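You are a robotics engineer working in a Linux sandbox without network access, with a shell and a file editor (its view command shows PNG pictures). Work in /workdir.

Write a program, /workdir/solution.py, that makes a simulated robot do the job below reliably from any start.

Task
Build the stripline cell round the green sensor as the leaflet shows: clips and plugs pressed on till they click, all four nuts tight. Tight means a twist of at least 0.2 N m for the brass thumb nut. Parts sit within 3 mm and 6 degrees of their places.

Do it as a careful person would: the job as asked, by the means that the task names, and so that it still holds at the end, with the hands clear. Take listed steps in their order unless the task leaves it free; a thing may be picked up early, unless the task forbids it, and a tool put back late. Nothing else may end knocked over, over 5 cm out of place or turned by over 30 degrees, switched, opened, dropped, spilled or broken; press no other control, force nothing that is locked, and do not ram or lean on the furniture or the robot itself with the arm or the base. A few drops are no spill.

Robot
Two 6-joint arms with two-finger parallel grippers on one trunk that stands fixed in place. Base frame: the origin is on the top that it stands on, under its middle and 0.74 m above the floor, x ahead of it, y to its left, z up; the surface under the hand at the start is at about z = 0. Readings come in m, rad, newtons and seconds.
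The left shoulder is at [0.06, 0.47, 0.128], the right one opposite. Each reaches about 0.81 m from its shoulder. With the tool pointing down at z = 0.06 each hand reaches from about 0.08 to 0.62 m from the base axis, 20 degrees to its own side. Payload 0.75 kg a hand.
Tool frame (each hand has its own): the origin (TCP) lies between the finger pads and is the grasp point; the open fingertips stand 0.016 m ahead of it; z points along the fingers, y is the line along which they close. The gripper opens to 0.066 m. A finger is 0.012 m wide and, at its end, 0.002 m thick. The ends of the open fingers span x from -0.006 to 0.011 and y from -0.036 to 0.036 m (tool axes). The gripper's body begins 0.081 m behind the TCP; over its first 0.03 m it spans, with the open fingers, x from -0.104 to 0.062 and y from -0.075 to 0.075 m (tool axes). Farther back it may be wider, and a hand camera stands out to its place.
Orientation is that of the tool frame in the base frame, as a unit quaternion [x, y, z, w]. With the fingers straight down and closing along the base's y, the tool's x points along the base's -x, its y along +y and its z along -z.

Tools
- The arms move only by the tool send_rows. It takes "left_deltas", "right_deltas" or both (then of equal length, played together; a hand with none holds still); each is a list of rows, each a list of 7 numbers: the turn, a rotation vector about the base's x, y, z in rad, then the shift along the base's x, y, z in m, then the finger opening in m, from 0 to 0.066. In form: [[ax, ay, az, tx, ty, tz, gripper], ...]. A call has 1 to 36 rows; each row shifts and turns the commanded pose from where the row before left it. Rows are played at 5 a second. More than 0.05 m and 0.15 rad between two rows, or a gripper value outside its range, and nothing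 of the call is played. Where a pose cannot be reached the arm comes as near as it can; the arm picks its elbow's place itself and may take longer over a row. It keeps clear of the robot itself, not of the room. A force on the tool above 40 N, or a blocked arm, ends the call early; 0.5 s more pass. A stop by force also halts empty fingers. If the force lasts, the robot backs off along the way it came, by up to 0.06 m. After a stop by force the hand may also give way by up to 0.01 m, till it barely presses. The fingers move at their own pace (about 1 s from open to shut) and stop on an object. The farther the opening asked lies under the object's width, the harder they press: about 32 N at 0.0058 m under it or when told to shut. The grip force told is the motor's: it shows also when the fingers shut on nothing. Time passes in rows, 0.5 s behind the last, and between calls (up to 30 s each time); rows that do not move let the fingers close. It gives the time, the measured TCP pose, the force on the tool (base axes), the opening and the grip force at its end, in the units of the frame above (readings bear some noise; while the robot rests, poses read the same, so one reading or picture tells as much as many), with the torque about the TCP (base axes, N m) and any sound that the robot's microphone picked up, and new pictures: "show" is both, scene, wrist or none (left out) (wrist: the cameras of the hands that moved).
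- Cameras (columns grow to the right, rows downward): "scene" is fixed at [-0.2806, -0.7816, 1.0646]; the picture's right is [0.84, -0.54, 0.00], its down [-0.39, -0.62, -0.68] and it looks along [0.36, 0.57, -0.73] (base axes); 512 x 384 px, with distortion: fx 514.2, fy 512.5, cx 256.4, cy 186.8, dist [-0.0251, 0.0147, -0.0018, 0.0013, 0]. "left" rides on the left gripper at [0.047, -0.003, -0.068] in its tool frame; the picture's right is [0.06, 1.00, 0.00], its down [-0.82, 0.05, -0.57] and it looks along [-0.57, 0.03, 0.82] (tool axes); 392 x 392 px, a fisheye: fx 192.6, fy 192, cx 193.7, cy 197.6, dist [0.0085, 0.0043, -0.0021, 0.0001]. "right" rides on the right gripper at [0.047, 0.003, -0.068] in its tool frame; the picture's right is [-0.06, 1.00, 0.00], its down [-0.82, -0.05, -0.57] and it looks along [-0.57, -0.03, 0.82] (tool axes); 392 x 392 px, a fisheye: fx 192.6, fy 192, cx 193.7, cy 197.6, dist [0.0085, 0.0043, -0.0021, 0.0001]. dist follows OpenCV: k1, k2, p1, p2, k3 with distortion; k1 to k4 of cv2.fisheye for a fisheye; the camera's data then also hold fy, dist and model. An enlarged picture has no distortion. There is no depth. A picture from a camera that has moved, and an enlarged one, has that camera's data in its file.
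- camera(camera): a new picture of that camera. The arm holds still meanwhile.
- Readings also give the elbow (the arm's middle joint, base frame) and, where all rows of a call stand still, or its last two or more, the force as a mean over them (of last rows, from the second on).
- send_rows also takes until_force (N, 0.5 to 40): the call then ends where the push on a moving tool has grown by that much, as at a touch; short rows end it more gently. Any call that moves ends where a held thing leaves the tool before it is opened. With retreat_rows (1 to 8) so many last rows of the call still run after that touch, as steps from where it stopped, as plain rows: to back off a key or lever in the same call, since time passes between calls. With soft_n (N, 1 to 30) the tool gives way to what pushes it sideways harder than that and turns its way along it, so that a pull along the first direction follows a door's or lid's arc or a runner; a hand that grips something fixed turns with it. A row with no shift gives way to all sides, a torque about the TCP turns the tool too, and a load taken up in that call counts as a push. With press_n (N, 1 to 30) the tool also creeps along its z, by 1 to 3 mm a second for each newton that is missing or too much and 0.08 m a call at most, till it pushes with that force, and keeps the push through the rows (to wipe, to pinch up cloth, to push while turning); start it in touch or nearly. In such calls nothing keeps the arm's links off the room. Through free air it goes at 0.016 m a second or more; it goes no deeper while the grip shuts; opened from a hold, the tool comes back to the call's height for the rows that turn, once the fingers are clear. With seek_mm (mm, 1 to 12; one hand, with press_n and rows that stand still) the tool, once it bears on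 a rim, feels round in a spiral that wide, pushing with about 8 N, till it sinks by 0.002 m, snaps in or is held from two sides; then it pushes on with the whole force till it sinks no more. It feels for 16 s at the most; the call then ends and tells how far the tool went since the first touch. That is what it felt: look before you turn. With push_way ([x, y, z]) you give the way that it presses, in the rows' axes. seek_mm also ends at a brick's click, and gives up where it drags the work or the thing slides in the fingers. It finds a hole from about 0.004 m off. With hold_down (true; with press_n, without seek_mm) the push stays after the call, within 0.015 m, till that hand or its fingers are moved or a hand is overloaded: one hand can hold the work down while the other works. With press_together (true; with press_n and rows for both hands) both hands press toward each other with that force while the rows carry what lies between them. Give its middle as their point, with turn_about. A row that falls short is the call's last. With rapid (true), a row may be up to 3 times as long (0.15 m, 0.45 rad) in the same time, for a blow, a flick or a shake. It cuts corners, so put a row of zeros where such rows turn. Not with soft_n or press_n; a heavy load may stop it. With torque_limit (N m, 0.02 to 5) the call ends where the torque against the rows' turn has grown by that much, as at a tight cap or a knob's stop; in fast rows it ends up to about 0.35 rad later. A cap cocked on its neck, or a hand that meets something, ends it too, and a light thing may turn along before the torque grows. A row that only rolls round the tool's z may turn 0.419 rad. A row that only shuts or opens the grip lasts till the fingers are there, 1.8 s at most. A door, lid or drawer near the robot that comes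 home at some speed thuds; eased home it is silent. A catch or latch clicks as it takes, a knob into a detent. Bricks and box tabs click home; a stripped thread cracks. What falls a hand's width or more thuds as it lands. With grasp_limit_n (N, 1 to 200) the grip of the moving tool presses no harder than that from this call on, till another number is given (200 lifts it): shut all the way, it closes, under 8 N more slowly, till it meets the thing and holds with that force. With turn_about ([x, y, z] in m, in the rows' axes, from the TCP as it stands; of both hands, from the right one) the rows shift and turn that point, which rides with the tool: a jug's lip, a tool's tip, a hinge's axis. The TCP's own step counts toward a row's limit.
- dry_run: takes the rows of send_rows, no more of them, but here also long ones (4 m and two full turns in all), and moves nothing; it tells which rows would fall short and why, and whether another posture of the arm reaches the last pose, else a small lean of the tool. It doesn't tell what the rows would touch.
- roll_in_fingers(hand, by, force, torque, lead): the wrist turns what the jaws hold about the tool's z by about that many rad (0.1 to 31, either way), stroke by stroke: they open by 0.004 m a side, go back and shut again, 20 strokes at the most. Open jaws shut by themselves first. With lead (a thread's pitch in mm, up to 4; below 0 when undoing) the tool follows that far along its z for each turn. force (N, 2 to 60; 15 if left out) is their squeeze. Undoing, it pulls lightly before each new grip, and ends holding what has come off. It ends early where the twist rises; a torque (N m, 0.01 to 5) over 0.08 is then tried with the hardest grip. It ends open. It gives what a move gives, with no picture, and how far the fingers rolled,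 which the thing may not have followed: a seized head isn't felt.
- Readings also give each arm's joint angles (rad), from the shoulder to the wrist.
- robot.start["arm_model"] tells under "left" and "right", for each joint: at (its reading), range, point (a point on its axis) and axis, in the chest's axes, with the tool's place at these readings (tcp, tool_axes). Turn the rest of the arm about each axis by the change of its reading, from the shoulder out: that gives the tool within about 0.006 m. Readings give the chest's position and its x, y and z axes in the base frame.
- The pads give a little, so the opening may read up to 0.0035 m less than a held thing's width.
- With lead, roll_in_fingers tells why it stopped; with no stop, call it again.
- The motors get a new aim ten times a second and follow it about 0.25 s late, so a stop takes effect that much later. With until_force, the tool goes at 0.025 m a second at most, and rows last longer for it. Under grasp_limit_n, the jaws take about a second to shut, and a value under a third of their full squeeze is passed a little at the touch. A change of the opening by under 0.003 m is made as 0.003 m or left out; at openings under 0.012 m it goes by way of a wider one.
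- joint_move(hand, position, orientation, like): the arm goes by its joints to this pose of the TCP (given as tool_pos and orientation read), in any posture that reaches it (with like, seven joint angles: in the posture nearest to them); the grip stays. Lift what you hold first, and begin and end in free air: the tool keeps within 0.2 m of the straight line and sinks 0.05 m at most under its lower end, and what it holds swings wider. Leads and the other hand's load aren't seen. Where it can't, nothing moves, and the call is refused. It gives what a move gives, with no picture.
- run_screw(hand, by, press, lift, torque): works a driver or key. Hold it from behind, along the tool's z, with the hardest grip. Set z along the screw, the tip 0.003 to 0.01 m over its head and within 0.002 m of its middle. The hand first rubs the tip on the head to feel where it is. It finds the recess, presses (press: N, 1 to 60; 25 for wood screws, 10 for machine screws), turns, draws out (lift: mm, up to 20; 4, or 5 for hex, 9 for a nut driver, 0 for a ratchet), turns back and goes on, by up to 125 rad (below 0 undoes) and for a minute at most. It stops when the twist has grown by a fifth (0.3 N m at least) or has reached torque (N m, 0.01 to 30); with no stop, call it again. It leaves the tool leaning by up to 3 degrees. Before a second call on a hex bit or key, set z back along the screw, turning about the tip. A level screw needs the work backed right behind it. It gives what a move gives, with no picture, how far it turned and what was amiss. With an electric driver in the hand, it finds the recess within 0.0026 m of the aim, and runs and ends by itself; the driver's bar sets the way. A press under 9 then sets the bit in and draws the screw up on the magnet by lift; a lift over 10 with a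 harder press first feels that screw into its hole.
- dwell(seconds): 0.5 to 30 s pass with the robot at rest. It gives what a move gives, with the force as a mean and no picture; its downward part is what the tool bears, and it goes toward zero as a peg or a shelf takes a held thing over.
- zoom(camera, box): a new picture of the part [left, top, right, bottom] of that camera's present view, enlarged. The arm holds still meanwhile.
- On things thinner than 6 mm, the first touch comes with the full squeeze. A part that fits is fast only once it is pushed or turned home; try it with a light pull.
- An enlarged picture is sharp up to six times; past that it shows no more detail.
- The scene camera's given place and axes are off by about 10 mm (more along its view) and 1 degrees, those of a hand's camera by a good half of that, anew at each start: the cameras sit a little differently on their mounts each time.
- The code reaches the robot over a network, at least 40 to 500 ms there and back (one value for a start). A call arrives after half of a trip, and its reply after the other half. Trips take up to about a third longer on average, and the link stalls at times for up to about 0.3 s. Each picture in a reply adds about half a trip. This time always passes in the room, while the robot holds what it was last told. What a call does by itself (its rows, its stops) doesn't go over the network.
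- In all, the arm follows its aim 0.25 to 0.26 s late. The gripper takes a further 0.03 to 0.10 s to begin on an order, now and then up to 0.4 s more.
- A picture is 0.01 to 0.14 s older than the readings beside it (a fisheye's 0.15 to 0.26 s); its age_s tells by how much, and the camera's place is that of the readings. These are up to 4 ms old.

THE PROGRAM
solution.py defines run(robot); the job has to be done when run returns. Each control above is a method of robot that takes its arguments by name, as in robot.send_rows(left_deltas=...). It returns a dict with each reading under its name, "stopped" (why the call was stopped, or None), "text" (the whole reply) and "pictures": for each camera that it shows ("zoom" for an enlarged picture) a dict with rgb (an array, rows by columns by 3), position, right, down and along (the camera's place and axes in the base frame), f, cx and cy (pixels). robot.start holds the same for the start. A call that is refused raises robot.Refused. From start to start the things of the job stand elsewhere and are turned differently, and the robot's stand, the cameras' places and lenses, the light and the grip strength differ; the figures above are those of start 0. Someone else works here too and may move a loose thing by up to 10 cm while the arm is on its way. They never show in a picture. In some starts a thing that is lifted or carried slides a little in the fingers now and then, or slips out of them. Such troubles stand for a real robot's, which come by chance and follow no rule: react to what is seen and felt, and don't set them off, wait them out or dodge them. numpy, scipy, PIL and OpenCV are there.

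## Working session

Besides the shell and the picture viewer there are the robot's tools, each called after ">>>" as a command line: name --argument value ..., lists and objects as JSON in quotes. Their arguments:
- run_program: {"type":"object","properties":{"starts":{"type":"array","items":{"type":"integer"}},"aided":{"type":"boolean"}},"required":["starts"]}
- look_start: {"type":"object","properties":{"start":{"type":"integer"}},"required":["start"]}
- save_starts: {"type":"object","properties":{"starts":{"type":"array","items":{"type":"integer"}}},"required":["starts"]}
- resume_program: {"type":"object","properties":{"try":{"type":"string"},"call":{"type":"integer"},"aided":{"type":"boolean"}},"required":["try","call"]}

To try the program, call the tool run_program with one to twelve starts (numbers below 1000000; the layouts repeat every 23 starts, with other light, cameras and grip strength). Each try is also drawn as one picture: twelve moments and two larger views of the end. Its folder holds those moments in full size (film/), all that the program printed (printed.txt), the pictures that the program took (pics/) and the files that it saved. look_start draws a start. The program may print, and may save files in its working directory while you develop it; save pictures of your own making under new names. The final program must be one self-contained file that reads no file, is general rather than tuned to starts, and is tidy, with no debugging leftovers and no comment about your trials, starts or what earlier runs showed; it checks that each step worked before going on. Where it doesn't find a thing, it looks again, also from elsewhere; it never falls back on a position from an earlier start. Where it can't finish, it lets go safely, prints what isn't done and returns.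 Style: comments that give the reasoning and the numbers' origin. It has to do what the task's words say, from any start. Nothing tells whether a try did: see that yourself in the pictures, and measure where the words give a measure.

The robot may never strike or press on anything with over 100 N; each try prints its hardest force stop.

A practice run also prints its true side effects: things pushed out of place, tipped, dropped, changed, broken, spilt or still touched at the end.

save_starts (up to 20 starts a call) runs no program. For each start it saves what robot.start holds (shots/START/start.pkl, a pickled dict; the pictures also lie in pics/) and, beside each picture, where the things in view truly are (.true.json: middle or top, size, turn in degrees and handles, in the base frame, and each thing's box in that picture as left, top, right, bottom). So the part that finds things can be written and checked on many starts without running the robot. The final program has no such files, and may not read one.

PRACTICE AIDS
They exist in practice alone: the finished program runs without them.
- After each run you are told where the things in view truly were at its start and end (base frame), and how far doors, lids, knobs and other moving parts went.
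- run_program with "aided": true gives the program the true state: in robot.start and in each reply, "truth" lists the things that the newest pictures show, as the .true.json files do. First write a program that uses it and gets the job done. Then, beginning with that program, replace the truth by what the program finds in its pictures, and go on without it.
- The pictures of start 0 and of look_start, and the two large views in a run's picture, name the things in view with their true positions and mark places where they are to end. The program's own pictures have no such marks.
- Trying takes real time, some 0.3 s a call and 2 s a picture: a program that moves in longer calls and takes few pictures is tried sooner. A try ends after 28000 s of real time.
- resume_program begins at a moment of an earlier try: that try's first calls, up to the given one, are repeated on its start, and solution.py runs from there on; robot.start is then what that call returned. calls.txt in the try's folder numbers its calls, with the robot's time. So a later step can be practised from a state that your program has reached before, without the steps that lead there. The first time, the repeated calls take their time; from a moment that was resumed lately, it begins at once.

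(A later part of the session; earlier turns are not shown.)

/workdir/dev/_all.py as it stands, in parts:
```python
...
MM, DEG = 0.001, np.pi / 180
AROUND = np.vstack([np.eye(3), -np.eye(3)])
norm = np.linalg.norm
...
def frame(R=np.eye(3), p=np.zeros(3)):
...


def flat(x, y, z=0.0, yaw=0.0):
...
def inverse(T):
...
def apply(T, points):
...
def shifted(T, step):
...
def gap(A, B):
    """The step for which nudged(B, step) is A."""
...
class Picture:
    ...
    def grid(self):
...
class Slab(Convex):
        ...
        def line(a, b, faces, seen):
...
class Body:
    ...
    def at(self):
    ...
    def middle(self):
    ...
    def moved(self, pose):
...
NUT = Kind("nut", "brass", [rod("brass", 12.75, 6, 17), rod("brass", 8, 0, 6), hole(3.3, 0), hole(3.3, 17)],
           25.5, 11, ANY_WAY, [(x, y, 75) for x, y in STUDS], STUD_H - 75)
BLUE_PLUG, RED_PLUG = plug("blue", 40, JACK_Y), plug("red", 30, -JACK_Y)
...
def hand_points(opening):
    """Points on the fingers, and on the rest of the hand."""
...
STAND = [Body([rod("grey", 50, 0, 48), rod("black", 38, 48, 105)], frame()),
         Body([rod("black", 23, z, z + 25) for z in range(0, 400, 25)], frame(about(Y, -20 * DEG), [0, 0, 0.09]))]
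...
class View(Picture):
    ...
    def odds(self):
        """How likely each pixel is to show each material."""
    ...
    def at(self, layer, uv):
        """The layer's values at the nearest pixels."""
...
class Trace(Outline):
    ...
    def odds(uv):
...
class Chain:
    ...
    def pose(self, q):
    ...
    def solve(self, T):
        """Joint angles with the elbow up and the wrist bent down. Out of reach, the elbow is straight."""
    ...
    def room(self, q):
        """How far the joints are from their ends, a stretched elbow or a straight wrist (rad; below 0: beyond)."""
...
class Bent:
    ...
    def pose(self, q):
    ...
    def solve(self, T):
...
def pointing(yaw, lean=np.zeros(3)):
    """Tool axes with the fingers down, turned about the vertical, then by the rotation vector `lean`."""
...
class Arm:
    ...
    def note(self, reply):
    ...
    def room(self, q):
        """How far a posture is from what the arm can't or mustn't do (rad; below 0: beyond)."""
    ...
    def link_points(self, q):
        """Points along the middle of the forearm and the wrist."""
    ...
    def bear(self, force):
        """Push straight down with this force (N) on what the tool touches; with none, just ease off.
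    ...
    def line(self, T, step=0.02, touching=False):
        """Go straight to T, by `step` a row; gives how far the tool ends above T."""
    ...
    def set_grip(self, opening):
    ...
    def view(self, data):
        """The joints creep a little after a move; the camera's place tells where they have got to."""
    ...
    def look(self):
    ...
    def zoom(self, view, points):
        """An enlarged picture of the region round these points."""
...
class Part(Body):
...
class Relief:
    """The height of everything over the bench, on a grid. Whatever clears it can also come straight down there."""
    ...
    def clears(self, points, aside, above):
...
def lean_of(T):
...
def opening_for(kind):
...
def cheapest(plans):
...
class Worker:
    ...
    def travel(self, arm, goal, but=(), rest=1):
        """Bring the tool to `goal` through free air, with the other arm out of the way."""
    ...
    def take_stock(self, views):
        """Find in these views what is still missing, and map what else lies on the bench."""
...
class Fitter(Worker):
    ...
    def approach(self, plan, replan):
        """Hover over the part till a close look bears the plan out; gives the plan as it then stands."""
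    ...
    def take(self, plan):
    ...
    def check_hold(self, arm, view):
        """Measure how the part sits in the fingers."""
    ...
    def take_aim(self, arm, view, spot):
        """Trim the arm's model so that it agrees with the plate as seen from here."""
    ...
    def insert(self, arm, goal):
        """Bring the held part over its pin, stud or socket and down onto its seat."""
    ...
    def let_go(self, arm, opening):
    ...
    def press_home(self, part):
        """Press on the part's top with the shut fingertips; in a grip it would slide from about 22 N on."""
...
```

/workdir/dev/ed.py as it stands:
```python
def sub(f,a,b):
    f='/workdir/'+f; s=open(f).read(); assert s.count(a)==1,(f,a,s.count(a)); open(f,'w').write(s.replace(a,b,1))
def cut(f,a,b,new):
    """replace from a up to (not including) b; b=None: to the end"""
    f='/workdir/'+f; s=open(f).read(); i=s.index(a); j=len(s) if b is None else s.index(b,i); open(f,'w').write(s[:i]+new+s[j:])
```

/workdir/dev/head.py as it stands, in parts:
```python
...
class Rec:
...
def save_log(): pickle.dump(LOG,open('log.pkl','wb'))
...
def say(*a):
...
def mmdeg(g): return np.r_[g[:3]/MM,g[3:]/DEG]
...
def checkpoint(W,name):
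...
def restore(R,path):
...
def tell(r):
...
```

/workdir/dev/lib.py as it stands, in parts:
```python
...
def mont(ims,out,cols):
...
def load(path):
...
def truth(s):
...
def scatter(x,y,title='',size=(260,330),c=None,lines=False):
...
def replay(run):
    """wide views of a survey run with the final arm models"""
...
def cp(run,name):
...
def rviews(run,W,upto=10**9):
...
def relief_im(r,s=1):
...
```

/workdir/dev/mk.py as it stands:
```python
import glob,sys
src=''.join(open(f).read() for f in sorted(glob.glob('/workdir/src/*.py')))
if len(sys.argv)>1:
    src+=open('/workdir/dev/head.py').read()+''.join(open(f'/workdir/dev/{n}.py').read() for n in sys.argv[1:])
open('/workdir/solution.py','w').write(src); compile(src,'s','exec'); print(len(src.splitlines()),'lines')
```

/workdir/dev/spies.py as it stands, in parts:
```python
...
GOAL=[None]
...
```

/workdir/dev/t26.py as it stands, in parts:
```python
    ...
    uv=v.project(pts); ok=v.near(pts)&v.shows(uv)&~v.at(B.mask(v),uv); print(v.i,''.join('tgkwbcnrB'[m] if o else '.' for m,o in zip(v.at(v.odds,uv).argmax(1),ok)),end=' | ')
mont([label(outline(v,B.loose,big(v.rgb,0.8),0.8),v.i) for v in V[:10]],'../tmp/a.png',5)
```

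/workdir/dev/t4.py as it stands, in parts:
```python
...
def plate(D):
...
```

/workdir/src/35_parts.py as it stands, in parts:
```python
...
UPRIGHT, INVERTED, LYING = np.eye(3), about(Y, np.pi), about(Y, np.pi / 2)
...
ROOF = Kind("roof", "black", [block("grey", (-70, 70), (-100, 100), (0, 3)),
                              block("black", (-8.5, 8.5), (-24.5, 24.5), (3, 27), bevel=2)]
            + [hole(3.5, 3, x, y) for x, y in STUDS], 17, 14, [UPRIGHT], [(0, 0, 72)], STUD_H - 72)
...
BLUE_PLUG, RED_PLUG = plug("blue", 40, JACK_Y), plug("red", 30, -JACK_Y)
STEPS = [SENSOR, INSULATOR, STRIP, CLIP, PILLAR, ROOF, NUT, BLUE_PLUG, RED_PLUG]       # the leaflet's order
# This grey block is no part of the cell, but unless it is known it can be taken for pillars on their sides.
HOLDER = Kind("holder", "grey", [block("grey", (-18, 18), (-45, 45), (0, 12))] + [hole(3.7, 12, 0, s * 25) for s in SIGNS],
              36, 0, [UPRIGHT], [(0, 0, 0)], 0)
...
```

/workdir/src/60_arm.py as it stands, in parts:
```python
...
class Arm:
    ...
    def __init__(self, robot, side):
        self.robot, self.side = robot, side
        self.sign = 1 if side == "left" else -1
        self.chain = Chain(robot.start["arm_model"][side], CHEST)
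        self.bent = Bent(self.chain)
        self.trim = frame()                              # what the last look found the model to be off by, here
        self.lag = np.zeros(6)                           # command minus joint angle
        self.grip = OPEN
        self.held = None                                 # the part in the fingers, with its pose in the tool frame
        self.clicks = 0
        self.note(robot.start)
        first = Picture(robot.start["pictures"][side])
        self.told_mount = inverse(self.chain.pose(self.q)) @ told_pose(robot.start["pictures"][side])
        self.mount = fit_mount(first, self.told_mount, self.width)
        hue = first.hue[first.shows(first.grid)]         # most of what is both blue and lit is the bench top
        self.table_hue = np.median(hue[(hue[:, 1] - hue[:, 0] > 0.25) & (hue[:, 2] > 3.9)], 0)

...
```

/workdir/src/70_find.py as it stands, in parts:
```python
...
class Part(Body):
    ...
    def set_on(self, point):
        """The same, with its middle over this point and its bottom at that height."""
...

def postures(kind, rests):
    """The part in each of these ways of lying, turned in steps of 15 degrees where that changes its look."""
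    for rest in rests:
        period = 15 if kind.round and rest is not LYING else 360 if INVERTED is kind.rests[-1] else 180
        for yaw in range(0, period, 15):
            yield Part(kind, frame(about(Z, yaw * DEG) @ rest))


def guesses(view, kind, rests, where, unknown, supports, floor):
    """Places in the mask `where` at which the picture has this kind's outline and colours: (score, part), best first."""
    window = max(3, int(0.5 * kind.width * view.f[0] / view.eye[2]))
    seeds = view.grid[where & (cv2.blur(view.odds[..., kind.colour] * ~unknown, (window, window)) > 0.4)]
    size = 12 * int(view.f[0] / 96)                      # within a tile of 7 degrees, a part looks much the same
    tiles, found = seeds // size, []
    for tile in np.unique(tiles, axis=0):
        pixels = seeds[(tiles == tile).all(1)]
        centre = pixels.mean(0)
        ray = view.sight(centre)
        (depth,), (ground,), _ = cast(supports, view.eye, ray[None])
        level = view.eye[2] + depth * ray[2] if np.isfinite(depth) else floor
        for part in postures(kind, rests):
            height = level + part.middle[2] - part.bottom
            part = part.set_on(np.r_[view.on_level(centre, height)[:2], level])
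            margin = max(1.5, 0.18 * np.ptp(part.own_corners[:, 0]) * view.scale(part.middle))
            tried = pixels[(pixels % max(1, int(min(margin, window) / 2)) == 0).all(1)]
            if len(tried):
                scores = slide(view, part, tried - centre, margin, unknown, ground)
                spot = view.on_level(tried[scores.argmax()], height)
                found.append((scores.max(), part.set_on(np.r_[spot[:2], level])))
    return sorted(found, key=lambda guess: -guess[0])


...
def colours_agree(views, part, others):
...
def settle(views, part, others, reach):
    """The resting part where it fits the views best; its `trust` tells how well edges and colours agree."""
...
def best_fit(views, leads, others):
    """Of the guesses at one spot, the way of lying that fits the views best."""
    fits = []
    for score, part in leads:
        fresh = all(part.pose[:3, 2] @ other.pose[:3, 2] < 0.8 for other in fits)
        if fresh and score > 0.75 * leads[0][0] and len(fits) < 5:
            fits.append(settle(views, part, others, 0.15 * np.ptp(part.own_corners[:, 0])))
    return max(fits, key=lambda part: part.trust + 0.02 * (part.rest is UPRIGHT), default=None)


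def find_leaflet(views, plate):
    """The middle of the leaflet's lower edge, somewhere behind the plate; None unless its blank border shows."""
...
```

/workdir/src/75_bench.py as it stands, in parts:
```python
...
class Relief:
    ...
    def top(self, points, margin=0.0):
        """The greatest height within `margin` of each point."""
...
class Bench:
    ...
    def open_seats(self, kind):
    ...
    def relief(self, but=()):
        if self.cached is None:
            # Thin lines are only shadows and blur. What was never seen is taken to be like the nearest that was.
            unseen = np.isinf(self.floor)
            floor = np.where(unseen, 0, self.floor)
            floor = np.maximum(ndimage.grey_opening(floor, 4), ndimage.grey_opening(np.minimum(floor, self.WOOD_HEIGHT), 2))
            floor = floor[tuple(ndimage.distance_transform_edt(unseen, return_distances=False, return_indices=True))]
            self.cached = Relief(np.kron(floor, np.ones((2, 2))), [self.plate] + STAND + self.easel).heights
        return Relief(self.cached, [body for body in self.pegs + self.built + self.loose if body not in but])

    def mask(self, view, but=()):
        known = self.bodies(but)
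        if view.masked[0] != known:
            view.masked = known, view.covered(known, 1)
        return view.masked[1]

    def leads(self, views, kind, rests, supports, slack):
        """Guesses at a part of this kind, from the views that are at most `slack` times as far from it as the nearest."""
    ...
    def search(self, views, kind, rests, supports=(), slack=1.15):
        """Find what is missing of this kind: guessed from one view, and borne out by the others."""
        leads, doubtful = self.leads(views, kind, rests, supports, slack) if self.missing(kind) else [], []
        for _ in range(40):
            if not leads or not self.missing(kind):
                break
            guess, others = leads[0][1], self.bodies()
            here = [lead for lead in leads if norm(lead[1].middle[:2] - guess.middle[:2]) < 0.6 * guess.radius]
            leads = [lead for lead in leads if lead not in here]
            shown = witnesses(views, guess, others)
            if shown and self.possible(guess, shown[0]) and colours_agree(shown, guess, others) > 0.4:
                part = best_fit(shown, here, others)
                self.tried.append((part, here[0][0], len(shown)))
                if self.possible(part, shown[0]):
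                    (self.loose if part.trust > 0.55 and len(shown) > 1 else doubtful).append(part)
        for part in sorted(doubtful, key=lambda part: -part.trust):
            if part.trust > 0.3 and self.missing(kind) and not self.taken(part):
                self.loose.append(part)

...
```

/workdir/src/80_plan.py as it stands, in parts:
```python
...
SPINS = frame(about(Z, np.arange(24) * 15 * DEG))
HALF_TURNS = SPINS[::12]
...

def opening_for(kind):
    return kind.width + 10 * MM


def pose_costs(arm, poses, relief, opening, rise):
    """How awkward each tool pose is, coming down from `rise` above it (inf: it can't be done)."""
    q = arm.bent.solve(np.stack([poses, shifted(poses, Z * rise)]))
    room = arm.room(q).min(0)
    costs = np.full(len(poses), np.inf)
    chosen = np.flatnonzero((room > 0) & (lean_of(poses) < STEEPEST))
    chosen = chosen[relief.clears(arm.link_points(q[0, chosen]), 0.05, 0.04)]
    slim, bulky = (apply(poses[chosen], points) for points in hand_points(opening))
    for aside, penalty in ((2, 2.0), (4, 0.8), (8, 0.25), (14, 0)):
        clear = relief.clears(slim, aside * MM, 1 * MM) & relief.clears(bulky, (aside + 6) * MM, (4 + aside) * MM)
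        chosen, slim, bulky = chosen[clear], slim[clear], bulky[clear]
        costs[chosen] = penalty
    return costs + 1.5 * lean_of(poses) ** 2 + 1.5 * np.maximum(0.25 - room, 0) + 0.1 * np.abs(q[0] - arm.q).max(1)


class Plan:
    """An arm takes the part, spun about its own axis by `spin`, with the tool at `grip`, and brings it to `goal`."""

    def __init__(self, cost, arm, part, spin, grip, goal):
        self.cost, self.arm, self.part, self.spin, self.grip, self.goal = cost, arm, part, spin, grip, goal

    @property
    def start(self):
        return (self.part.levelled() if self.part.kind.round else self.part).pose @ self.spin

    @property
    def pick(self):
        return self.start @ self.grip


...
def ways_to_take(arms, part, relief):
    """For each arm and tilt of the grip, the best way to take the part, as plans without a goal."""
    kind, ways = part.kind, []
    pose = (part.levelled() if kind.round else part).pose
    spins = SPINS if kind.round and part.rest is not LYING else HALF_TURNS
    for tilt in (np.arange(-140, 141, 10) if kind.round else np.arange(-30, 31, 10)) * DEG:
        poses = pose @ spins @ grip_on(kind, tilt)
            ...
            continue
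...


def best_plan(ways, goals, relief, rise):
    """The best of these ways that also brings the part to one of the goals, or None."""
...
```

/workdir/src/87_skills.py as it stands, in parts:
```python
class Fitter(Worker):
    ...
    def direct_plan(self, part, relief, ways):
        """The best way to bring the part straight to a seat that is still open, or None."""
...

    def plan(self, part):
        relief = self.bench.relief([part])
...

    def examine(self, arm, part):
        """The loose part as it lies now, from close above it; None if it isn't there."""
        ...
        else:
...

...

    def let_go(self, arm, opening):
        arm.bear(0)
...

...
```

```bash
cd /workdir/dev && python - <<'E'
from ed import *
sub('src/70_find.py','''    seeds = view.grid[where & (cv2.blur(view.odds[..., kind.colour] * ~unknown, (window, window)) > 0.4)]
''','''    coloured = cv2.blur(view.odds[..., kind.colour] * ~unknown, (window, window)) > 0.4
    coloured = cv2.morphologyEx(np.uint8(coloured), cv2.MORPH_CLOSE, np.ones((window | 1,) * 2)) > 0      # over labels and holes
    seeds = view.grid[where & coloured]
''')
sub('src/70_find.py','''    fits = []
    for score, part in leads:
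        fresh = all(part.pose[:3, 2] @ other.pose[:3, 2] < 0.8 for other in fits)
        if fresh and score > 0.75 * leads[0][0] and len(fits) < 5:
            fits.append(settle(views, part, others, 0.15 * np.ptp(part.own_corners[:, 0])))
''','''    fits = []
    for score, part in leads:
        fresh = all(part.pose[:3, 2] @ other.pose[:3, 2] < 0.8 for other in fits)
        if fresh and score > 0.75 * leads[0][0] and len(fits) < 5:
            reach = 0.15 * np.ptp(part.own_corners[:, 0])
            fits.append(settle(views, part, others, reach))
            if norm(fits[-1].middle - part.middle) > reach:        # it has come far, and may not be there yet
                fits.append(settle(views, fits.pop(), others, reach))
''')
sub('src/75_bench.py','colours_agree(shown, guess, others) > 0.4:','colours_agree(shown, guess, others) > 0.35:')
E
cat > t28.py <<'E'
from lib import *
import time
W=cp('026_start1',0)
V=rviews('026_start1',W,43)
B=W.bench
for sl in (1.15,2):
    B.tried=[]; B.loose=[p for p in B.loose if p.kind is not BLUE_PLUG]
    B.search(V,BLUE_PLUG,BLUE_PLUG.rests,(),sl)
    print([(p.middle.round(3).tolist(),round(float(p.trust),2),round(p.pose[2,2]),n) for p,s,n in B.tried])
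E
python t28.py; python t22.py 012_start0 012_start6 012_start13
```

```text
[([0.274, -0.324, 0.007], 0.11, 0, 4), ([0.251, -0.278, 0.028], 0.41, 1, 4), ([0.252, -0.28, 0.035], 0.48, 1, 4)]
[([0.274, -0.324, 0.007], 0.11, 0, 4), ([0.251, -0.278, 0.028], 0.41, 1, 4), ([0.252, -0.28, 0.035], 0.48, 1, 4)]
0 roof(5s) 79/8 stri(3s) 77/10 hold(4s) 70/1 sens(2s) -70/2 75/-2 blue(2s) 74L/-4 red (2s) 72L/3 -50/3 -62L/3 nut(5s) 66/-2 66/-0 65/-1 56/0 pill(5s) 56/8 52/8 51/8 56/8 -25/-1! insu(3s) 75/0 72/0 clip(4s) 67/-1 63/-0
6 roof(5s) 78/0 stri(2s MISS1) hold(3s) 73/1 sens(2s) 80/-0 blue(3s) 84L/0 red (2s) 82L/1 nut(4s) 65/1 56/3 49L/-1 58L/-1 pill(3s) 62/8 56/8 61/8 66/8 insu(2s) 74/-0 75/1 clip(5s) 72/-0 64/3
13 roof(6s) 80/3 stri(3s) 77/8 hold(5s) 71/2 sens(2s) 70/3 -24/-1! blue(2s) 81L/-1 red (2s) 78I/-5 nut(4s) 61/-0 61/-1 61/-1 56/3 -49L/5 pill(3s) 62/8 58/8 56/8 -28/8! 57/8 insu(2s) 71/1 73/-0 clip(6s) 66/0 66L/-3
```

```bash
cd /workdir/dev && cat > m2.py <<'E'
def run(robot):
    R=Rec(robot)
    try:
        W=restore(R,'/workdir/runs/026_start1/cp_11.pkl')
        p=Part(BLUE_PLUG,flat(0.252,-0.28,0.018)); W.bench.loose.append(p)
        plan=W.approach(W.plan(p),W.plan); a=plan.arm; kind=BLUE_PLUG
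        say(kind.name,a.side,plan.cost,lean_of(plan.pick)/DEG,lean_of(plan.goal@plan.grip)/DEG)
        W.take(plan); c=a.clicks; W.insert(a,plan.goal); p=a.held.moved(plan.goal); W.bench.built.append(p); W.let_go(a,opening_for(kind))
        v=a.look(); a.zoom(v,p.middle+0.03*AROUND)
        if a.clicks==c: say('click',W.press_home(p))
        checkpoint(W,'blue')
        kind=NUT
        plan=cheapest(W.plan(p) for p in W.bench.loose if p.kind is kind)
        plan=W.approach(plan,W.plan); a=plan.arm
        say(kind.name,a.side,plan.cost,lean_of(plan.pick)/DEG,lean_of(plan.goal@plan.grip)/DEG,plan.goal[:3,3])
        W.take(plan); goal=plan.goal; GOAL[0]=goal
        above=lambda h:shifted(goal,Z*h)@inverse(a.held.pose)
        W.travel(a,above(0.043)); v=a.look(); W.check_hold(a,v); W.take_aim(a,v,goal[:3,3]+Z*0.013)
        W.goal=goal; checkpoint(W,'nut')
        a.reach(above(0.018),1.5*MM,3.5*MM)
        a.line(above(0.007),4*MM,True); a.bear(7); say(mmdeg(gap(a.pose@a.held.pose,goal)))
        v=a.look(); a.zoom(v,goal[:3,3]+Z*0.02+0.02*AROUND)
        a.bear(0); a.set_grip(0.036)
        v=a.look(); a.zoom(v,goal[:3,3]+Z*0.02+0.02*AROUND)
        for i in range(5):
            r=a.note(R.roll_in_fingers(hand=a.side,by=25,torque=0.3,lead=1)); say(tell(r),r['t'],mmdeg(gap(a.pose@a.held.pose,goal)),a.width/MM)
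            v=a.look(); a.zoom(v,goal[:3,3]+Z*0.02+0.02*AROUND)
    finally: save_log()
E
python mk.py spies m2
```

```text
1868 lines
```

>>> resume_program --try "026_start1" --call 346

```text
start 1: the program crashed; ended at 485 s after 0 calls; force stops 0; side effects: none; picture: runs/027_start1/film.png
truly, at the start (base frame, m): pillar middle [0.386, 0.239, 0.044], turned 175.0 degrees; pillar middle [0.382, 0.187, 0.044], turned 175.0 degrees; pillar middle [0.334, 0.243, 0.044], turned 175.0 degrees; pillar middle [0.33, 0.191, 0.044], turned 175.0 degrees; white insulator middle [0.521, 0.109, 0.017], turned 115.0 degrees; white insulator middle [0.342, 0.344, 0.017], turned 37.0 degrees; green sensor middle [0.067, -0.294, 0.009], turned -16.0 degrees; copper strip middle [0.457, 0.115, 0.013], turned -90.0 degrees; cell roof middle [0.469, -0.118, 0.026], turned -87.0 degrees; brass thumb nut middle [0.412, -0.262, 0.009], turned -84.0 degrees; brass thumb nut middle [0.347, -0.357, 0.009], turned -26.0 degrees; brass thumb nut middle [0.227, -0.226, 0.017], turned 180.0 degrees; brass thumb nut middle [0.479, -0.298, 0.009], turned -114.0 degrees; contact clip middle [0.255, 0.304, 0.008], turned 100.0 degrees; contact clip middle [0.167, 0.324, 0.008], turned 15.0 degrees; blue attenuator middle [0.252, -0.276, 0.033], turned 53.0 degrees
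truly, at the end (base frame, m): pillar middle [0.229, 0.032, 0.048], turned 179.0 degrees; pillar middle [0.341, -0.072, 0.048], turned 179.0 degrees; pillar middle [0.229, -0.072, 0.048], turned 166.0 degrees; white insulator middle [0.285, -0.11, 0.029], turned 52.0 degrees; white insulator middle [0.285, 0.07, 0.029], turned 23.0 degrees; green sensor middle [0.284, -0.022, 0.024], turned -90.0 degrees; copper strip middle [0.284, -0.02, 0.047], turned -90.0 degrees; cell roof middle [0.284, -0.02, 0.099], turned -90.0 degrees; brass thumb nut middle [0.412, -0.262, 0.009], turned -84.0 degrees; brass thumb nut middle [0.347, -0.357, 0.009], turned -26.0 degrees; brass thumb nut middle [0.227, -0.226, 0.017], turned 180.0 degrees; brass thumb nut middle [0.479, -0.298, 0.009], turned -114.0 degrees; contact clip middle [0.285, 0.07, 0.056], turned 55.0 degrees; contact clip middle [0.285, -0.11, 0.056], turned -162.0 degrees; blue attenuator middle [0.252, -0.276, 0.033], turned 53.0 degrees; red load middle [0.186, -0.344, 0.009], turned -143.0 degrees
Traceback (most recent call last):
  File "solution.py", line 1846, in run
    plan=W.approach(W.plan(p),W.plan); a=plan.arm; kind=BLUE_PLUG
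  File "solution.py", line 1632, in approach
    arm, hover = plan.arm, shifted(plan.pick, Z * 0.045)
                 ^^^^^^^^
AttributeError: 'NoneType' object has no attribute 'arm'
```

```bash
cd /workdir/dev && cat > m3.py <<'E'
def run(robot):
    R=Rec(robot); out=[]; rng=np.random.default_rng(0)
    arms=[Arm(R,s) for s in('left','right')]
    try:
        while len(out)<500:
            a=arms[rng.integers(2)]
            if rng.random()<0.7:
                az=rng.uniform(-1.0,2.2); r=rng.uniform(0.11,0.3); p=[0.06+r*np.cos(az),a.sign*(0.47-r*np.sin(az))]
            else:
                az=rng.uniform(-1,2.2); r=rng.uniform(0.07,0.22); p=[r*np.cos(az),a.sign*r*np.sin(az)]
            d=rng.uniform(0,2*np.pi)
            T=frame(pointing(rng.uniform(-np.pi,np.pi),rng.choice([0,1])*rng.uniform(0,55)*DEG*np.array([np.cos(d),np.sin(d),0])),[*p,rng.uniform(0.015,0.05)])
            q=a.chain.solve(T); 
            if a.chain.room(q)<0: continue
            q1=a.chain.solve(shifted(T,Z*0.15))
            if a.chain.room(q1)<-0.1: continue
            P=a.chain.pose(np.vstack([np.linspace(a.q,q1,9),q]))
            rows=[[*map(float,np.r_[g[3:],g[:3]]),0.035] for g in gap(P[1:],P[:-1])]
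            try: r=R.dry_run(**{a.side+'_deltas':rows})
            except R.Refused as e: r={'text':'REF '+str(e)}
            out.append((a.side,T,q,r['text']))
            if len(out)<5: print(r.keys(),r['text'][:400])
    finally: pickle.dump(out,open('probe.pkl','wb'))
E
python mk.py m3
```

```text
1843 lines
```

>>> run_program --starts '[1]'

```text
start 1: the program ran to its end; ended at 38 s after 500 calls; force stops 0; side effects: none; picture: runs/028_start1/film.png
truly, at the start (base frame, m): pillar middle [0.386, 0.239, 0.044], turned 175.0 degrees; pillar middle [0.382, 0.187, 0.044], turned 175.0 degrees; pillar middle [0.334, 0.243, 0.044], turned 175.0 degrees; pillar middle [0.33, 0.191, 0.044], turned 175.0 degrees; white insulator middle [0.521, 0.109, 0.017], turned 115.0 degrees; white insulator middle [0.342, 0.344, 0.017], turned 37.0 degrees; green sensor middle [0.067, -0.294, 0.009], turned -16.0 degrees; copper strip middle [0.457, 0.115, 0.013], turned -90.0 degrees; cell roof middle [0.469, -0.118, 0.026], turned -87.0 degrees; brass thumb nut middle [0.412, -0.262, 0.009], turned -84.0 degrees; brass thumb nut middle [0.347, -0.357, 0.009], turned -26.0 degrees; brass thumb nut middle [0.227, -0.226, 0.017], turned 180.0 degrees; brass thumb nut middle [0.479, -0.298, 0.009], turned -114.0 degrees; contact clip middle [0.255, 0.304, 0.008], turned 100.0 degrees; contact clip middle [0.167, 0.324, 0.008], turned 15.0 degrees; blue attenuator middle [0.252, -0.276, 0.033], turned 53.0 degrees
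truly, at the end (base frame, m): pillar middle [0.386, 0.239, 0.044], turned 175.0 degrees; pillar middle [0.382, 0.187, 0.044], turned 175.0 degrees; pillar middle [0.334, 0.243, 0.044], turned 175.0 degrees; pillar middle [0.33, 0.191, 0.044], turned 175.0 degrees; white insulator middle [0.521, 0.109, 0.017], turned 115.0 degrees; white insulator middle [0.342, 0.344, 0.017], turned 37.0 degrees; green sensor middle [0.067, -0.294, 0.009], turned -16.0 degrees; copper strip middle [0.457, 0.115, 0.013], turned -90.0 degrees; cell roof middle [0.469, -0.118, 0.026], turned -87.0 degrees; brass thumb nut middle [0.412, -0.262, 0.009], turned -84.0 degrees; brass thumb nut middle [0.347, -0.357, 0.009], turned -26.0 degrees; brass thumb nut middle [0.227, -0.226, 0.017], turned 180.0 degrees; brass thumb nut middle [0.479, -0.298, 0.009], turned -114.0 degrees; contact clip middle [0.255, 0.304, 0.008], turned 100.0 degrees; contact clip middle [0.167, 0.324, 0.008], turned 15.0 degrees; blue attenuator middle [0.252, -0.276, 0.033], turned 53.0 degrees
dict_keys(['stopped', 'text', 'right hand would fall short', 'pictures', 'wall']) right hand would fall short: row 9 (row 9: the arm would meet the robot's body; short by 0.041 m and 0.0 rad; no clear posture reaches the last pose from here)
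dict_keys(['stopped', 'text', 'right hand would fall short', 'pictures', 'wall']) right hand would fall short: row 9 (row 9: the arm would meet the robot's body; short by 0.069 m and 0.0 rad; no clear posture reaches the last pose from here)
dict_keys(['stopped', 'text', 'every row is in reach', 'pictures', 'wall']) every row is in reach
dict_keys(['stopped', 'text', 'left hand would fall short', 'pictures', 'wall']) left hand would fall short: row 4, 5, 6, 7, 8, 9 (row 4: the arm would meet the robot's body; short by 0.033 m and 0.314 rad; another posture of the arm reaches the last pose)
```

```bash
cd /workdir/dev && cat > t29.py <<'E'
from lib import *
import collections
out=pickle.load(open('/workdir/runs/028_start1/probe.pkl','rb'))
W=cp('026_start1',0); A={a.side:a for a in W.arms}
rel=Relief(np.zeros(Relief.SHAPE),STAND)
rows=[]; why=collections.Counter()
for side,T,q,t in out:
    a=A[side]; ok='every row' in t
    if not ok and not re.search(r'short: row 9 ',t): why['earlier '+re.sub(r'[\d.]+','',t.split('(')[1])[:60]]+=1; continue
    if not ok: why[re.sub(r'[\d.]+','',t.split('(')[1])[:50]]+=1
    P=apply(T,np.vstack(hand_points(0.035))); Lk=a.link_points(q)
    foot=norm(P[:,:2]-a.chain.shoulder[:2],axis=1).min()
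    wr=norm(Lk[8:,:2]-a.chain.shoulder[:2],axis=1).min()
    # mast axis
    ax=np.array([apply(STAND[1].pose,[0,0,z]) for z in np.arange(-0.09,0.4,0.01)]); ax[:9,0]=0
    m=norm(P[:,None]-ax,axis=-1).min(); mw=norm(Lk[:,None]-ax,axis=-1).min()
    slim,bulky=(apply(T,p) for p in hand_points(0.035))
    mine=rel.clears(slim,2*MM,MM)&rel.clears(bulky,8*MM,6*MM)&rel.clears(Lk,0.05,0.04)
    rows.append((ok,foot,wr,m,mw,q[2],mine,a.sign,lean_of(T),norm(T[:2,3]-a.chain.shoulder[:2])))
print(why); r=np.array(rows,float); f=r[:,1]<r[:,3]+0.05
c=r[:,0]*2+r[:,6]
mont([scatter(r[f,1]*1e3,r[f,2]*1e3,'foot: hand vs wrist',(420,400),c[f]),scatter(r[f,1]*1e3,r[f,5],'foot vs elbow',(420,400),c[f]),scatter(r[~f,3]*1e3,r[~f,4]*1e3,'mast hand vs links',(420,400),c[~f])],'../tmp/a.png',3)
print(collections.Counter(c))
E
python t29.py
```

```text
Counter({"row : the arm would meet the robot's body; short b": 96, 'earlier row : the arm would meet the other arm; short by  m and  rad': 23, "earlier row : the arm would meet the robot's body; short by  m and  ": 16, 'row : joint  at its end ': 5, 'earlier row : joint  at its end ': 1})
Counter({np.float64(3.0): 291, np.float64(0.0): 77, np.float64(2.0): 68, np.float64(1.0): 24})
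```

View /workdir/tmp/a.png

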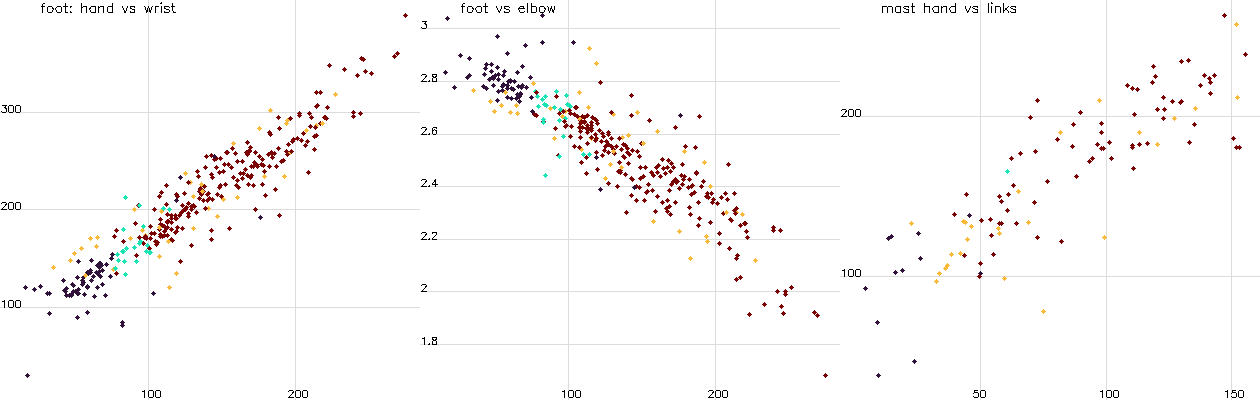

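```bash
cd /workdir/dev && python - <<'E'
from ed import *
sub('src/80_plan.py','''    slim, bulky = (apply(poses[chosen], points) for points in hand_points(opening))
    for aside''','''    slim, bulky = (apply(poses[chosen], points) for points in hand_points(opening))
    # The robot won't bring a hand nearer than about 0.11 m to its own shoulder's axis.
    extra = np.zeros(len(poses))
    extra[chosen] = np.maximum(0.125 - norm(bulky[..., :2] - arm.chain.shoulder[:2], axis=-1).min(-1), 0) / 0.008
    for failed in arm.shunned:
        extra += 3 * (norm(gap(poses, failed) / np.repeat([0.02, 25 * DEG], 3), axis=-1) < 1)
    for aside''')
sub('src/80_plan.py','return costs + 1.5 * lean_of','return costs + extra + 1.5 * lean_of')
sub('src/60_arm.py','''        self.clicks = 0
''','''        self.shunned = []                                # tool poses at which something went wrong
        self.clicks = 0
''')
sub('src/80_plan.py','''    spins = SPINS if kind.round and part.rest is not LYING else HALF_TURNS
    for tilt''','''    spins = spins_of(part)
    for tilt''')
sub('src/80_plan.py','''def opening_for(kind):''','''def spins_of(part):
    """The turns about its own axis that leave the part as it is, and the line across it level."""
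    return SPINS if part.kind.round and part.rest is not LYING else HALF_TURNS


def opening_for(kind):''')
sub('src/80_plan.py','''    """An arm takes the part, spun about its own axis by `spin`, with the tool at `grip`, and brings it to `goal`."""

    def __init__(self, cost, arm, part, spin, grip, goal):
        self.cost, self.arm, self.part, self.spin, self.grip, self.goal = cost, arm, part, spin, grip, goal
''','''    """An arm takes the part, spun about its own axis by `spin`, with the tool at `grip`, and brings it to `goal`.

    That is a seat if the plan is `direct`, and else a place on the bench.
    """

    def __init__(self, cost, arm, part, spin, grip, goal):
        self.cost, self.arm, self.part, self.spin, self.grip, self.goal = cost, arm, part, spin, grip, goal
        self.direct = True
''')
sub('src/35_parts.py','''STEPS = [''','''PLUGS = [BLUE_PLUG, RED_PLUG]
STEPS = [''')
sub('src/35_parts.py','ROOF, NUT, BLUE_PLUG, RED_PLUG]       # the','ROOF, NUT, *PLUGS]       # the')
sub('src/75_bench.py','''    def mask(self''','''    def free_places(self, kind, relief):
        """Spot by spot, from its seats outward, the ways in which a part could be set down on the bare bench."""
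        stable = [rest for rest in kind.rests if rest is LYING or rest is UPRIGHT and kind not in PLUGS]
        stops = [stop.set_on(np.zeros(3)) for stop in postures(kind, stable, 30)]
        footprints = apply(np.array([stop.pose for stop in stops]), kind.points)
        spots = np.mgrid[0.1:0.55:0.02, -0.42:0.43:0.02, 0:1].reshape(3, -1).T
        seats = np.mean([(self.plate.pose @ seat)[:3, 3] for seat in self.open_seats(kind)], 0)
        used = []
        for spot in spots[np.argsort(norm(spots - seats, axis=1))]:
            if all(norm(spot - other) > 0.07 for other in used):
                bare = relief.top(footprints + spot, 0.008 if kind.large else 0.024).max(1) < 2 * MM
                if bare.mean() > (0 if kind.large else 0.9):
                    used.append(spot)
                    yield [stop.set_on(spot) for stop, fits in zip(stops, bare) if fits]

    def mask(self''')
sub('src/70_find.py','''def postures(kind, rests):
    """The part in each of these ways of lying, turned in steps of 15 degrees where that changes its look."""
    for rest in rests:
        period = 15 if kind.round and rest is not LYING else 360 if INVERTED is kind.rests[-1] else 180
        for yaw in range(0, period, 15):''','''def postures(kind, rests, step=15):
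    """The part in each of these ways of lying, turned in steps (degrees) where that changes its look."""
    for rest in rests:
        period = step if kind.round and rest is not LYING else 360 if INVERTED is kind.rests[-1] else 180
        for yaw in range(0, period, step):''')
cut('src/87_skills.py','    def plan(self, part):','    def examine','''    def relay_plan(self, part, relief, ways):
        """The best way to set the part down elsewhere, to be taken anew by the other hand or from another side."""
        plans = []
        for stops in itertools.islice(self.bench.free_places(part.kind, relief), 14):
            for stop in stops:
                plan = best_plan(ways, stop.pose @ spins_of(stop), relief, 0.04)
                if plan:
                    onward = self.direct_plan(stop, relief, ways_to_take(self.arms, stop, relief))
                    # A part that stands on its head may have to be laid down and then turned round as well.
                    plan.cost += onward.cost if onward else 20 + norm(stop.middle - self.plate.at) - stop.pose[2, 2]
                    plan.direct = False
                    plans.append(plan)
            if sum(plan.cost < 6 for plan in plans) > 3:
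                break
        return cheapest(plans)

    def plan(self, part, aside=False):
        """How to go on with this part; with `aside`, how to get it out of the way."""
        relief = self.bench.relief([part])
        ways = ways_to_take(self.arms, part, relief)
        direct = None if aside else self.direct_plan(part, relief, ways)
        if direct and direct.cost < 4:
            return direct
        relay = self.relay_plan(part, relief, ways)
        return direct if direct and (not relay or direct.cost < relay.cost + 1) else relay

''')
sub('src/87_skills.py','''    def let_go(self''','''    def set_down(self, arm, goal):
        """Put the held part on the bench. Its height is known to 3 mm, so the arm aims that much lower."""
        self.travel(arm, shifted(goal, Z * 0.035) @ inverse(arm.held.pose))
        self.check_hold(arm, arm.look())
        for height in (5 * MM, -3 * MM):
            arm.line(shifted(goal, Z * height) @ inverse(arm.held.pose), 8 * MM, True)
        arm.bear(4)

    def let_go(self''')
E
cat > t30.py <<'E'
from lib import *
import time
W=cp('026_start1',11)
for a in W.arms: a.shunned=[]
W.bench.loose.append(Part(BLUE_PLUG,flat(0.252,-0.28,0.018)))
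for p in W.bench.loose:
    if p.kind is HOLDER: continue
    t=time.time(); pl=W.plan(p)
    print(p.kind.name,round(time.time()-t,1),pl and (pl.direct,pl.arm.side,round(pl.cost,2),lean_of(pl.pick)/DEG,lean_of(pl.goal@pl.grip)/DEG,pl.goal[:3,3],pl.goal[:3,2]))
for run in ('012_start0','012_start6'):
    V,B,A,L=replay(run); W.bench=B; W.plate=B.plate; W.arms=A; W.take_stock(V)
    for p in B.loose:
        if p.kind is ROOF:
            t=time.time(); pl=W.plan(p,True); print(run,round(time.time()-t,1),p.at,pl and (pl.arm.side,round(pl.cost,2),pl.goal[:3,3]))
E
python t30.py
```

```text
red plug 1.5 (True, 'right', np.float64(4.97), np.float64(39.99999999999999), np.float64(50.00000000000001), array([ 0.2833, -0.1628,  0.0245]), array([0., 0., 1.]))
nut 0.1 (True, 'right', np.float64(0.09), np.float64(0.0), np.float64(8.537736462515939e-07), array([0.2254, 0.0286, 0.087 ]), array([0., 0., 1.]))
nut 0.1 (True, 'right', np.float64(0.13), np.float64(0.0), np.float64(8.537736462515939e-07), array([0.2254, 0.0286, 0.087 ]), array([0., 0., 1.]))
nut 0.1 (True, 'right', np.float64(0.09), np.float64(0.0), np.float64(8.537736462515939e-07), array([0.2254, 0.0286, 0.087 ]), array([0., 0., 1.]))
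nut 0.1 (True, 'right', np.float64(0.14), np.float64(0.0), np.float64(8.537736462515939e-07), array([0.2254, 0.0286, 0.087 ]), array([0., 0., 1.]))
blue plug 1.4 (False, 'right', np.float64(4.39), np.float64(49.99999999999998), np.float64(40.000000000000014), array([0.14  , 0.2159, 0.0092]), array([-0., -1.,  0.]))
012_start0 0.3 [ 0.4008 -0.0155  0.0121] ('right', np.float64(0.42), array([ 0.44, -0.36,  0.  ]))
012_start6 0.2 [0.503  0.1548 0.0107] None
```

```bash
cd /workdir/dev && python - <<'E'
from ed import *
sub('src/80_plan.py','''extra[chosen] = np.maximum(0.125 - norm(bulky[..., :2] - arm.chain.shoulder[:2], axis=-1).min(-1), 0) / 0.008''','''extra[chosen] = (np.maximum(0.125 - norm(bulky[..., :2] - arm.chain.shoulder[:2], axis=-1).min(-1), 0) / 0.011) ** 2''')
sub('src/87_skills.py','relay.cost + 1)','relay.cost + 0.5)')
E
cat > t30.py <<'E'
from lib import *
import time
W=cp('026_start1',11); ims=[]
for run in ('012_start0','012_start6'):
    V,B,A,L=replay(run); W.bench=B; W.plate=B.plate; W.arms=A; W.take_stock(V)
    for p in B.loose:
        if p.kind is ROOF:
            r=B.relief([p]); print(len(ways_to_take(A,p,r)),[(s[0].at.round(2),len(s)) for s in B.free_places(ROOF,r)])
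            ims.append(relief_im(r))
mont(ims,'../tmp/a.png',2)
E
python t30.py
```

```text
13 [(array([0.46, 0.26, 0.  ]), 1), (array([0.42, 0.32, 0.  ]), 1), (array([ 0.44, -0.36,  0.  ]), 1), (array([0.38, 0.38, 0.  ]), 1), (array([0.28, 0.42, 0.  ]), 1), (array([0.54, 0.26, 0.  ]), 1), (array([0.5 , 0.32, 0.  ]), 6), (array([ 0.52, -0.36,  0.  ]), 2), (array([0.46, 0.38, 0.  ]), 6), (array([ 0.48, -0.42,  0.  ]), 6), (array([0.54, 0.38, 0.  ]), 6)]
0 [(array([0.12, 0.14, 0.  ]), 1), (array([ 0.38, -0.4 ,  0.  ]), 1), (array([0.54, 0.3 , 0.  ]), 1), (array([0.28, 0.4 , 0.  ]), 2), (array([ 0.46, -0.42,  0.  ]), 1), (array([0.5 , 0.38, 0.  ]), 2), (array([ 0.54, -0.42,  0.  ]), 1)]
```

View /workdir/tmp/a.png

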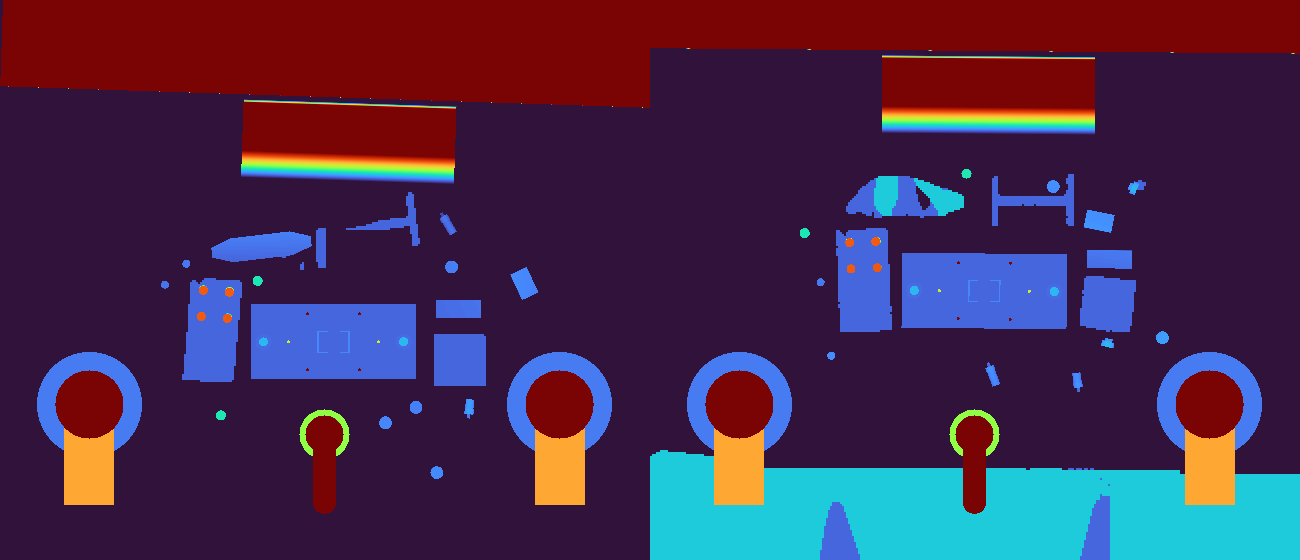

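```bash
cd /workdir/dev && python - <<'E'
from ed import *
sub('src/75_bench.py','''            floor = floor[tuple(ndimage.distance_transform_edt(unseen, return_distances=False, return_indices=True))]
''','''            nearest = floor[tuple(ndimage.distance_transform_edt(unseen, return_distances=False, return_indices=True))]
            floor = np.where(unseen, np.minimum(nearest, self.WOOD_HEIGHT), floor)
''')
E
cat > t31.py <<'E'
from lib import *
for s in range(20):
    T=truth(s); o=[]
    for n in ('copper strip','cell roof','green sensor','blue attenuator'):
        o+=[f"{n.split()[1][:5]} {t['centre'][0]:.2f},{t['centre'][1]:.2f},{t['centre'][2]*1000:.0f}" for t in T if t['name']==n]
    print(s,' | '.join(o),'|',' '.join(f"{t['name'].split()[-1][0]}{t['centre'][2]*1000:.0f}" for t in T if t['name'] in('brass thumb nut','contact clip','white insulator','pillar')))
E
python t31.py
```

```text
0 strip 0.38,0.12,13 | roof 0.40,-0.02,26 | senso 0.30,-0.40,9 | atten 0.42,-0.24,9 | p44 p44 p44 p44 i17 i17 n9 n9 n9 n9 c8 c8
1 strip 0.46,0.12,13 | roof 0.47,-0.12,26 | senso 0.07,-0.29,9 | atten 0.25,-0.28,33 | p44 p44 p44 p44 i17 i17 n9 n9 n17 n9 c8 c8
2 strip 0.47,0.11,13 | roof 0.50,-0.12,26 | senso 0.50,-0.32,9 | atten 0.16,-0.31,9 | p44 p44 p44 p44 i17 i17 n9 n9 n9 n9 c8 c8
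3 strip 0.49,0.13,13 | roof 0.47,-0.11,26 | senso 0.26,-0.40,9 | atten 0.07,-0.23,9 | p44 p44 p44 p44 i17 i17 n9 n17 n9 n9 c8 c8
4 strip 0.47,0.12,13 | roof 0.46,-0.11,26 | senso 0.42,-0.27,9 | atten 0.08,-0.03,9 | p44 p44 p44 p44 i17 i17 n9 n9 n9 n17 c8 c8
5 strip 0.47,0.07,13 | roof 0.47,-0.19,25 | senso 0.38,-0.43,9 | atten 0.10,-0.30,9 | p44 p44 p44 p44 i17 i17 n9 n12 n9 n12 c8 c8
6 strip 0.46,0.12,13 | roof 0.50,0.16,24 | senso 0.43,-0.25,9 | atten 0.12,-0.04,9 | p44 p44 p44 p44 i17 i17 n9 n9 n9 n12 c8 c8
7 strip 0.51,0.12,13 | roof 0.49,-0.12,26 | senso 0.55,-0.27,9 | atten 0.12,-0.30,9 | p44 p44 p44 p44 i17 i17 n9 n9 n9 n9 c8 c8
8 strip 0.46,0.16,13 | roof 0.47,-0.12,26 | senso 0.44,-0.40,9 | atten 0.10,-0.09,9 | p44 p44 p44 p44 i17 i17 n9 n9 n9 n9 c8 c8
9 strip 0.48,0.11,13 | roof 0.50,-0.12,26 | senso 0.30,-0.36,9 | atten 0.12,-0.11,9 | p44 p44 p44 p44 i17 i17 n9 n9 n9 n9 c8 c8
10 strip 0.46,0.16,13 | roof 0.49,-0.04,26 | senso 0.45,-0.21,9 | atten 0.52,-0.19,9 | p44 p44 p44 p44 i17 i17 n9 n17 n9 n9 c8 c8
11 strip 0.46,0.12,13 | roof 0.46,-0.11,26 | senso 0.31,-0.37,9 | atten 0.05,-0.31,9 | p44 p44 p44 p44 i17 i17 n9 n9 n12 n9 c16 c8
12 strip 0.49,0.12,13 | roof 0.48,-0.11,26 | senso 0.48,-0.26,9 | atten 0.14,-0.08,9 | p44 p44 p44 p44 i17 i17 n9 n9 n9 n9 c8 c8
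13 strip 0.46,0.12,13 | roof 0.48,-0.07,23 | senso 0.07,-0.33,9 | atten 0.47,-0.32,9 | p44 p44 p44 p44 i17 i17 n9 n9 n9 n9 c8 c8
14 strip 0.50,0.12,13 | roof 0.48,-0.14,26 | senso 0.04,-0.12,9 | atten 0.21,-0.37,9 | p44 p44 p44 p44 i17 i17 n9 n9 n9 n9 c16 c8
15 strip 0.40,0.12,13 | roof 0.36,-0.16,26 | senso 0.30,-0.39,9 | atten 0.07,-0.31,9 | p44 p44 p44 p44 i17 i17 n9 n9 n9 n9 c16 c8
16 strip 0.36,0.12,13 | roof 0.38,-0.02,26 | senso 0.33,-0.37,9 | atten 0.37,-0.23,9 | p44 p44 p44 p44 i17 i17 n9 n9 n9 n9 c8 c8
17 strip 0.45,0.13,13 | roof 0.47,-0.03,26 | senso 0.44,-0.35,9 | atten 0.42,-0.23,9 | p44 p44 p44 p44 i17 i17 n9 n9 n9 n9 c8 c8
18 strip 0.41,0.12,13 | roof 0.41,-0.12,26 | senso 0.39,-0.33,9 | atten 0.01,-0.17,9 | p44 p44 p44 p44 i17 i17 n9 n9 n9 n9 c8 c8
19 strip 0.48,0.14,13 | roof 0.49,-0.11,26 | senso 0.38,-0.39,9 | atten 0.43,-0.26,9 | p44 p44 p44 p44 i17 i17 n9 n9 n17 n9 c8 c8
```

```bash
cd /workdir/dev && cat > m2.py <<'E'
def run(robot):
    R=Rec(robot)
    try:
        W=restore(R,'/workdir/runs/026_start1/cp_11.pkl')
        for a in W.arms: a.shunned=[]
        W.bench.loose.append(Part(BLUE_PLUG,flat(0.252,-0.28,0.018)))
        kind=NUT
        plan=cheapest(W.plan(p) for p in W.bench.loose if p.kind is kind)
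        plan=W.approach(plan,W.plan); a=plan.arm
        say(kind.name,a.side,plan.cost,lean_of(plan.pick)/DEG,lean_of(plan.goal@plan.grip)/DEG,plan.goal[:3,3])
        W.take(plan); goal=plan.goal; GOAL[0]=goal
        above=lambda h:shifted(goal,Z*h)@inverse(a.held.pose)
        W.travel(a,above(0.043)); v=a.look(); W.check_hold(a,v); W.take_aim(a,v,goal[:3,3]+Z*0.013)
        W.goal=goal; checkpoint(W,'nut')
        a.reach(above(0.018),1.5*MM,3.5*MM)
        a.line(above(0.007),4*MM,True); a.bear(7); say(mmdeg(gap(a.pose@a.held.pose,goal)))
        v=a.look(); a.zoom(v,goal[:3,3]+Z*0.02+0.02*AROUND)
        a.bear(0); a.set_grip(0.036)
        v=a.look(); a.zoom(v,goal[:3,3]+Z*0.02+0.02*AROUND)
        for i in range(5):
            r=a.note(R.roll_in_fingers(hand=a.side,by=25,torque=0.3,lead=1)); say(tell(r),r['t'],mmdeg(gap(a.pose@a.held.pose,goal)),a.width/MM)
            v=a.look(); a.zoom(v,goal[:3,3]+Z*0.02+0.02*AROUND)
    finally: save_log()
E
python mk.py spies m2
```

```text
1925 lines
```

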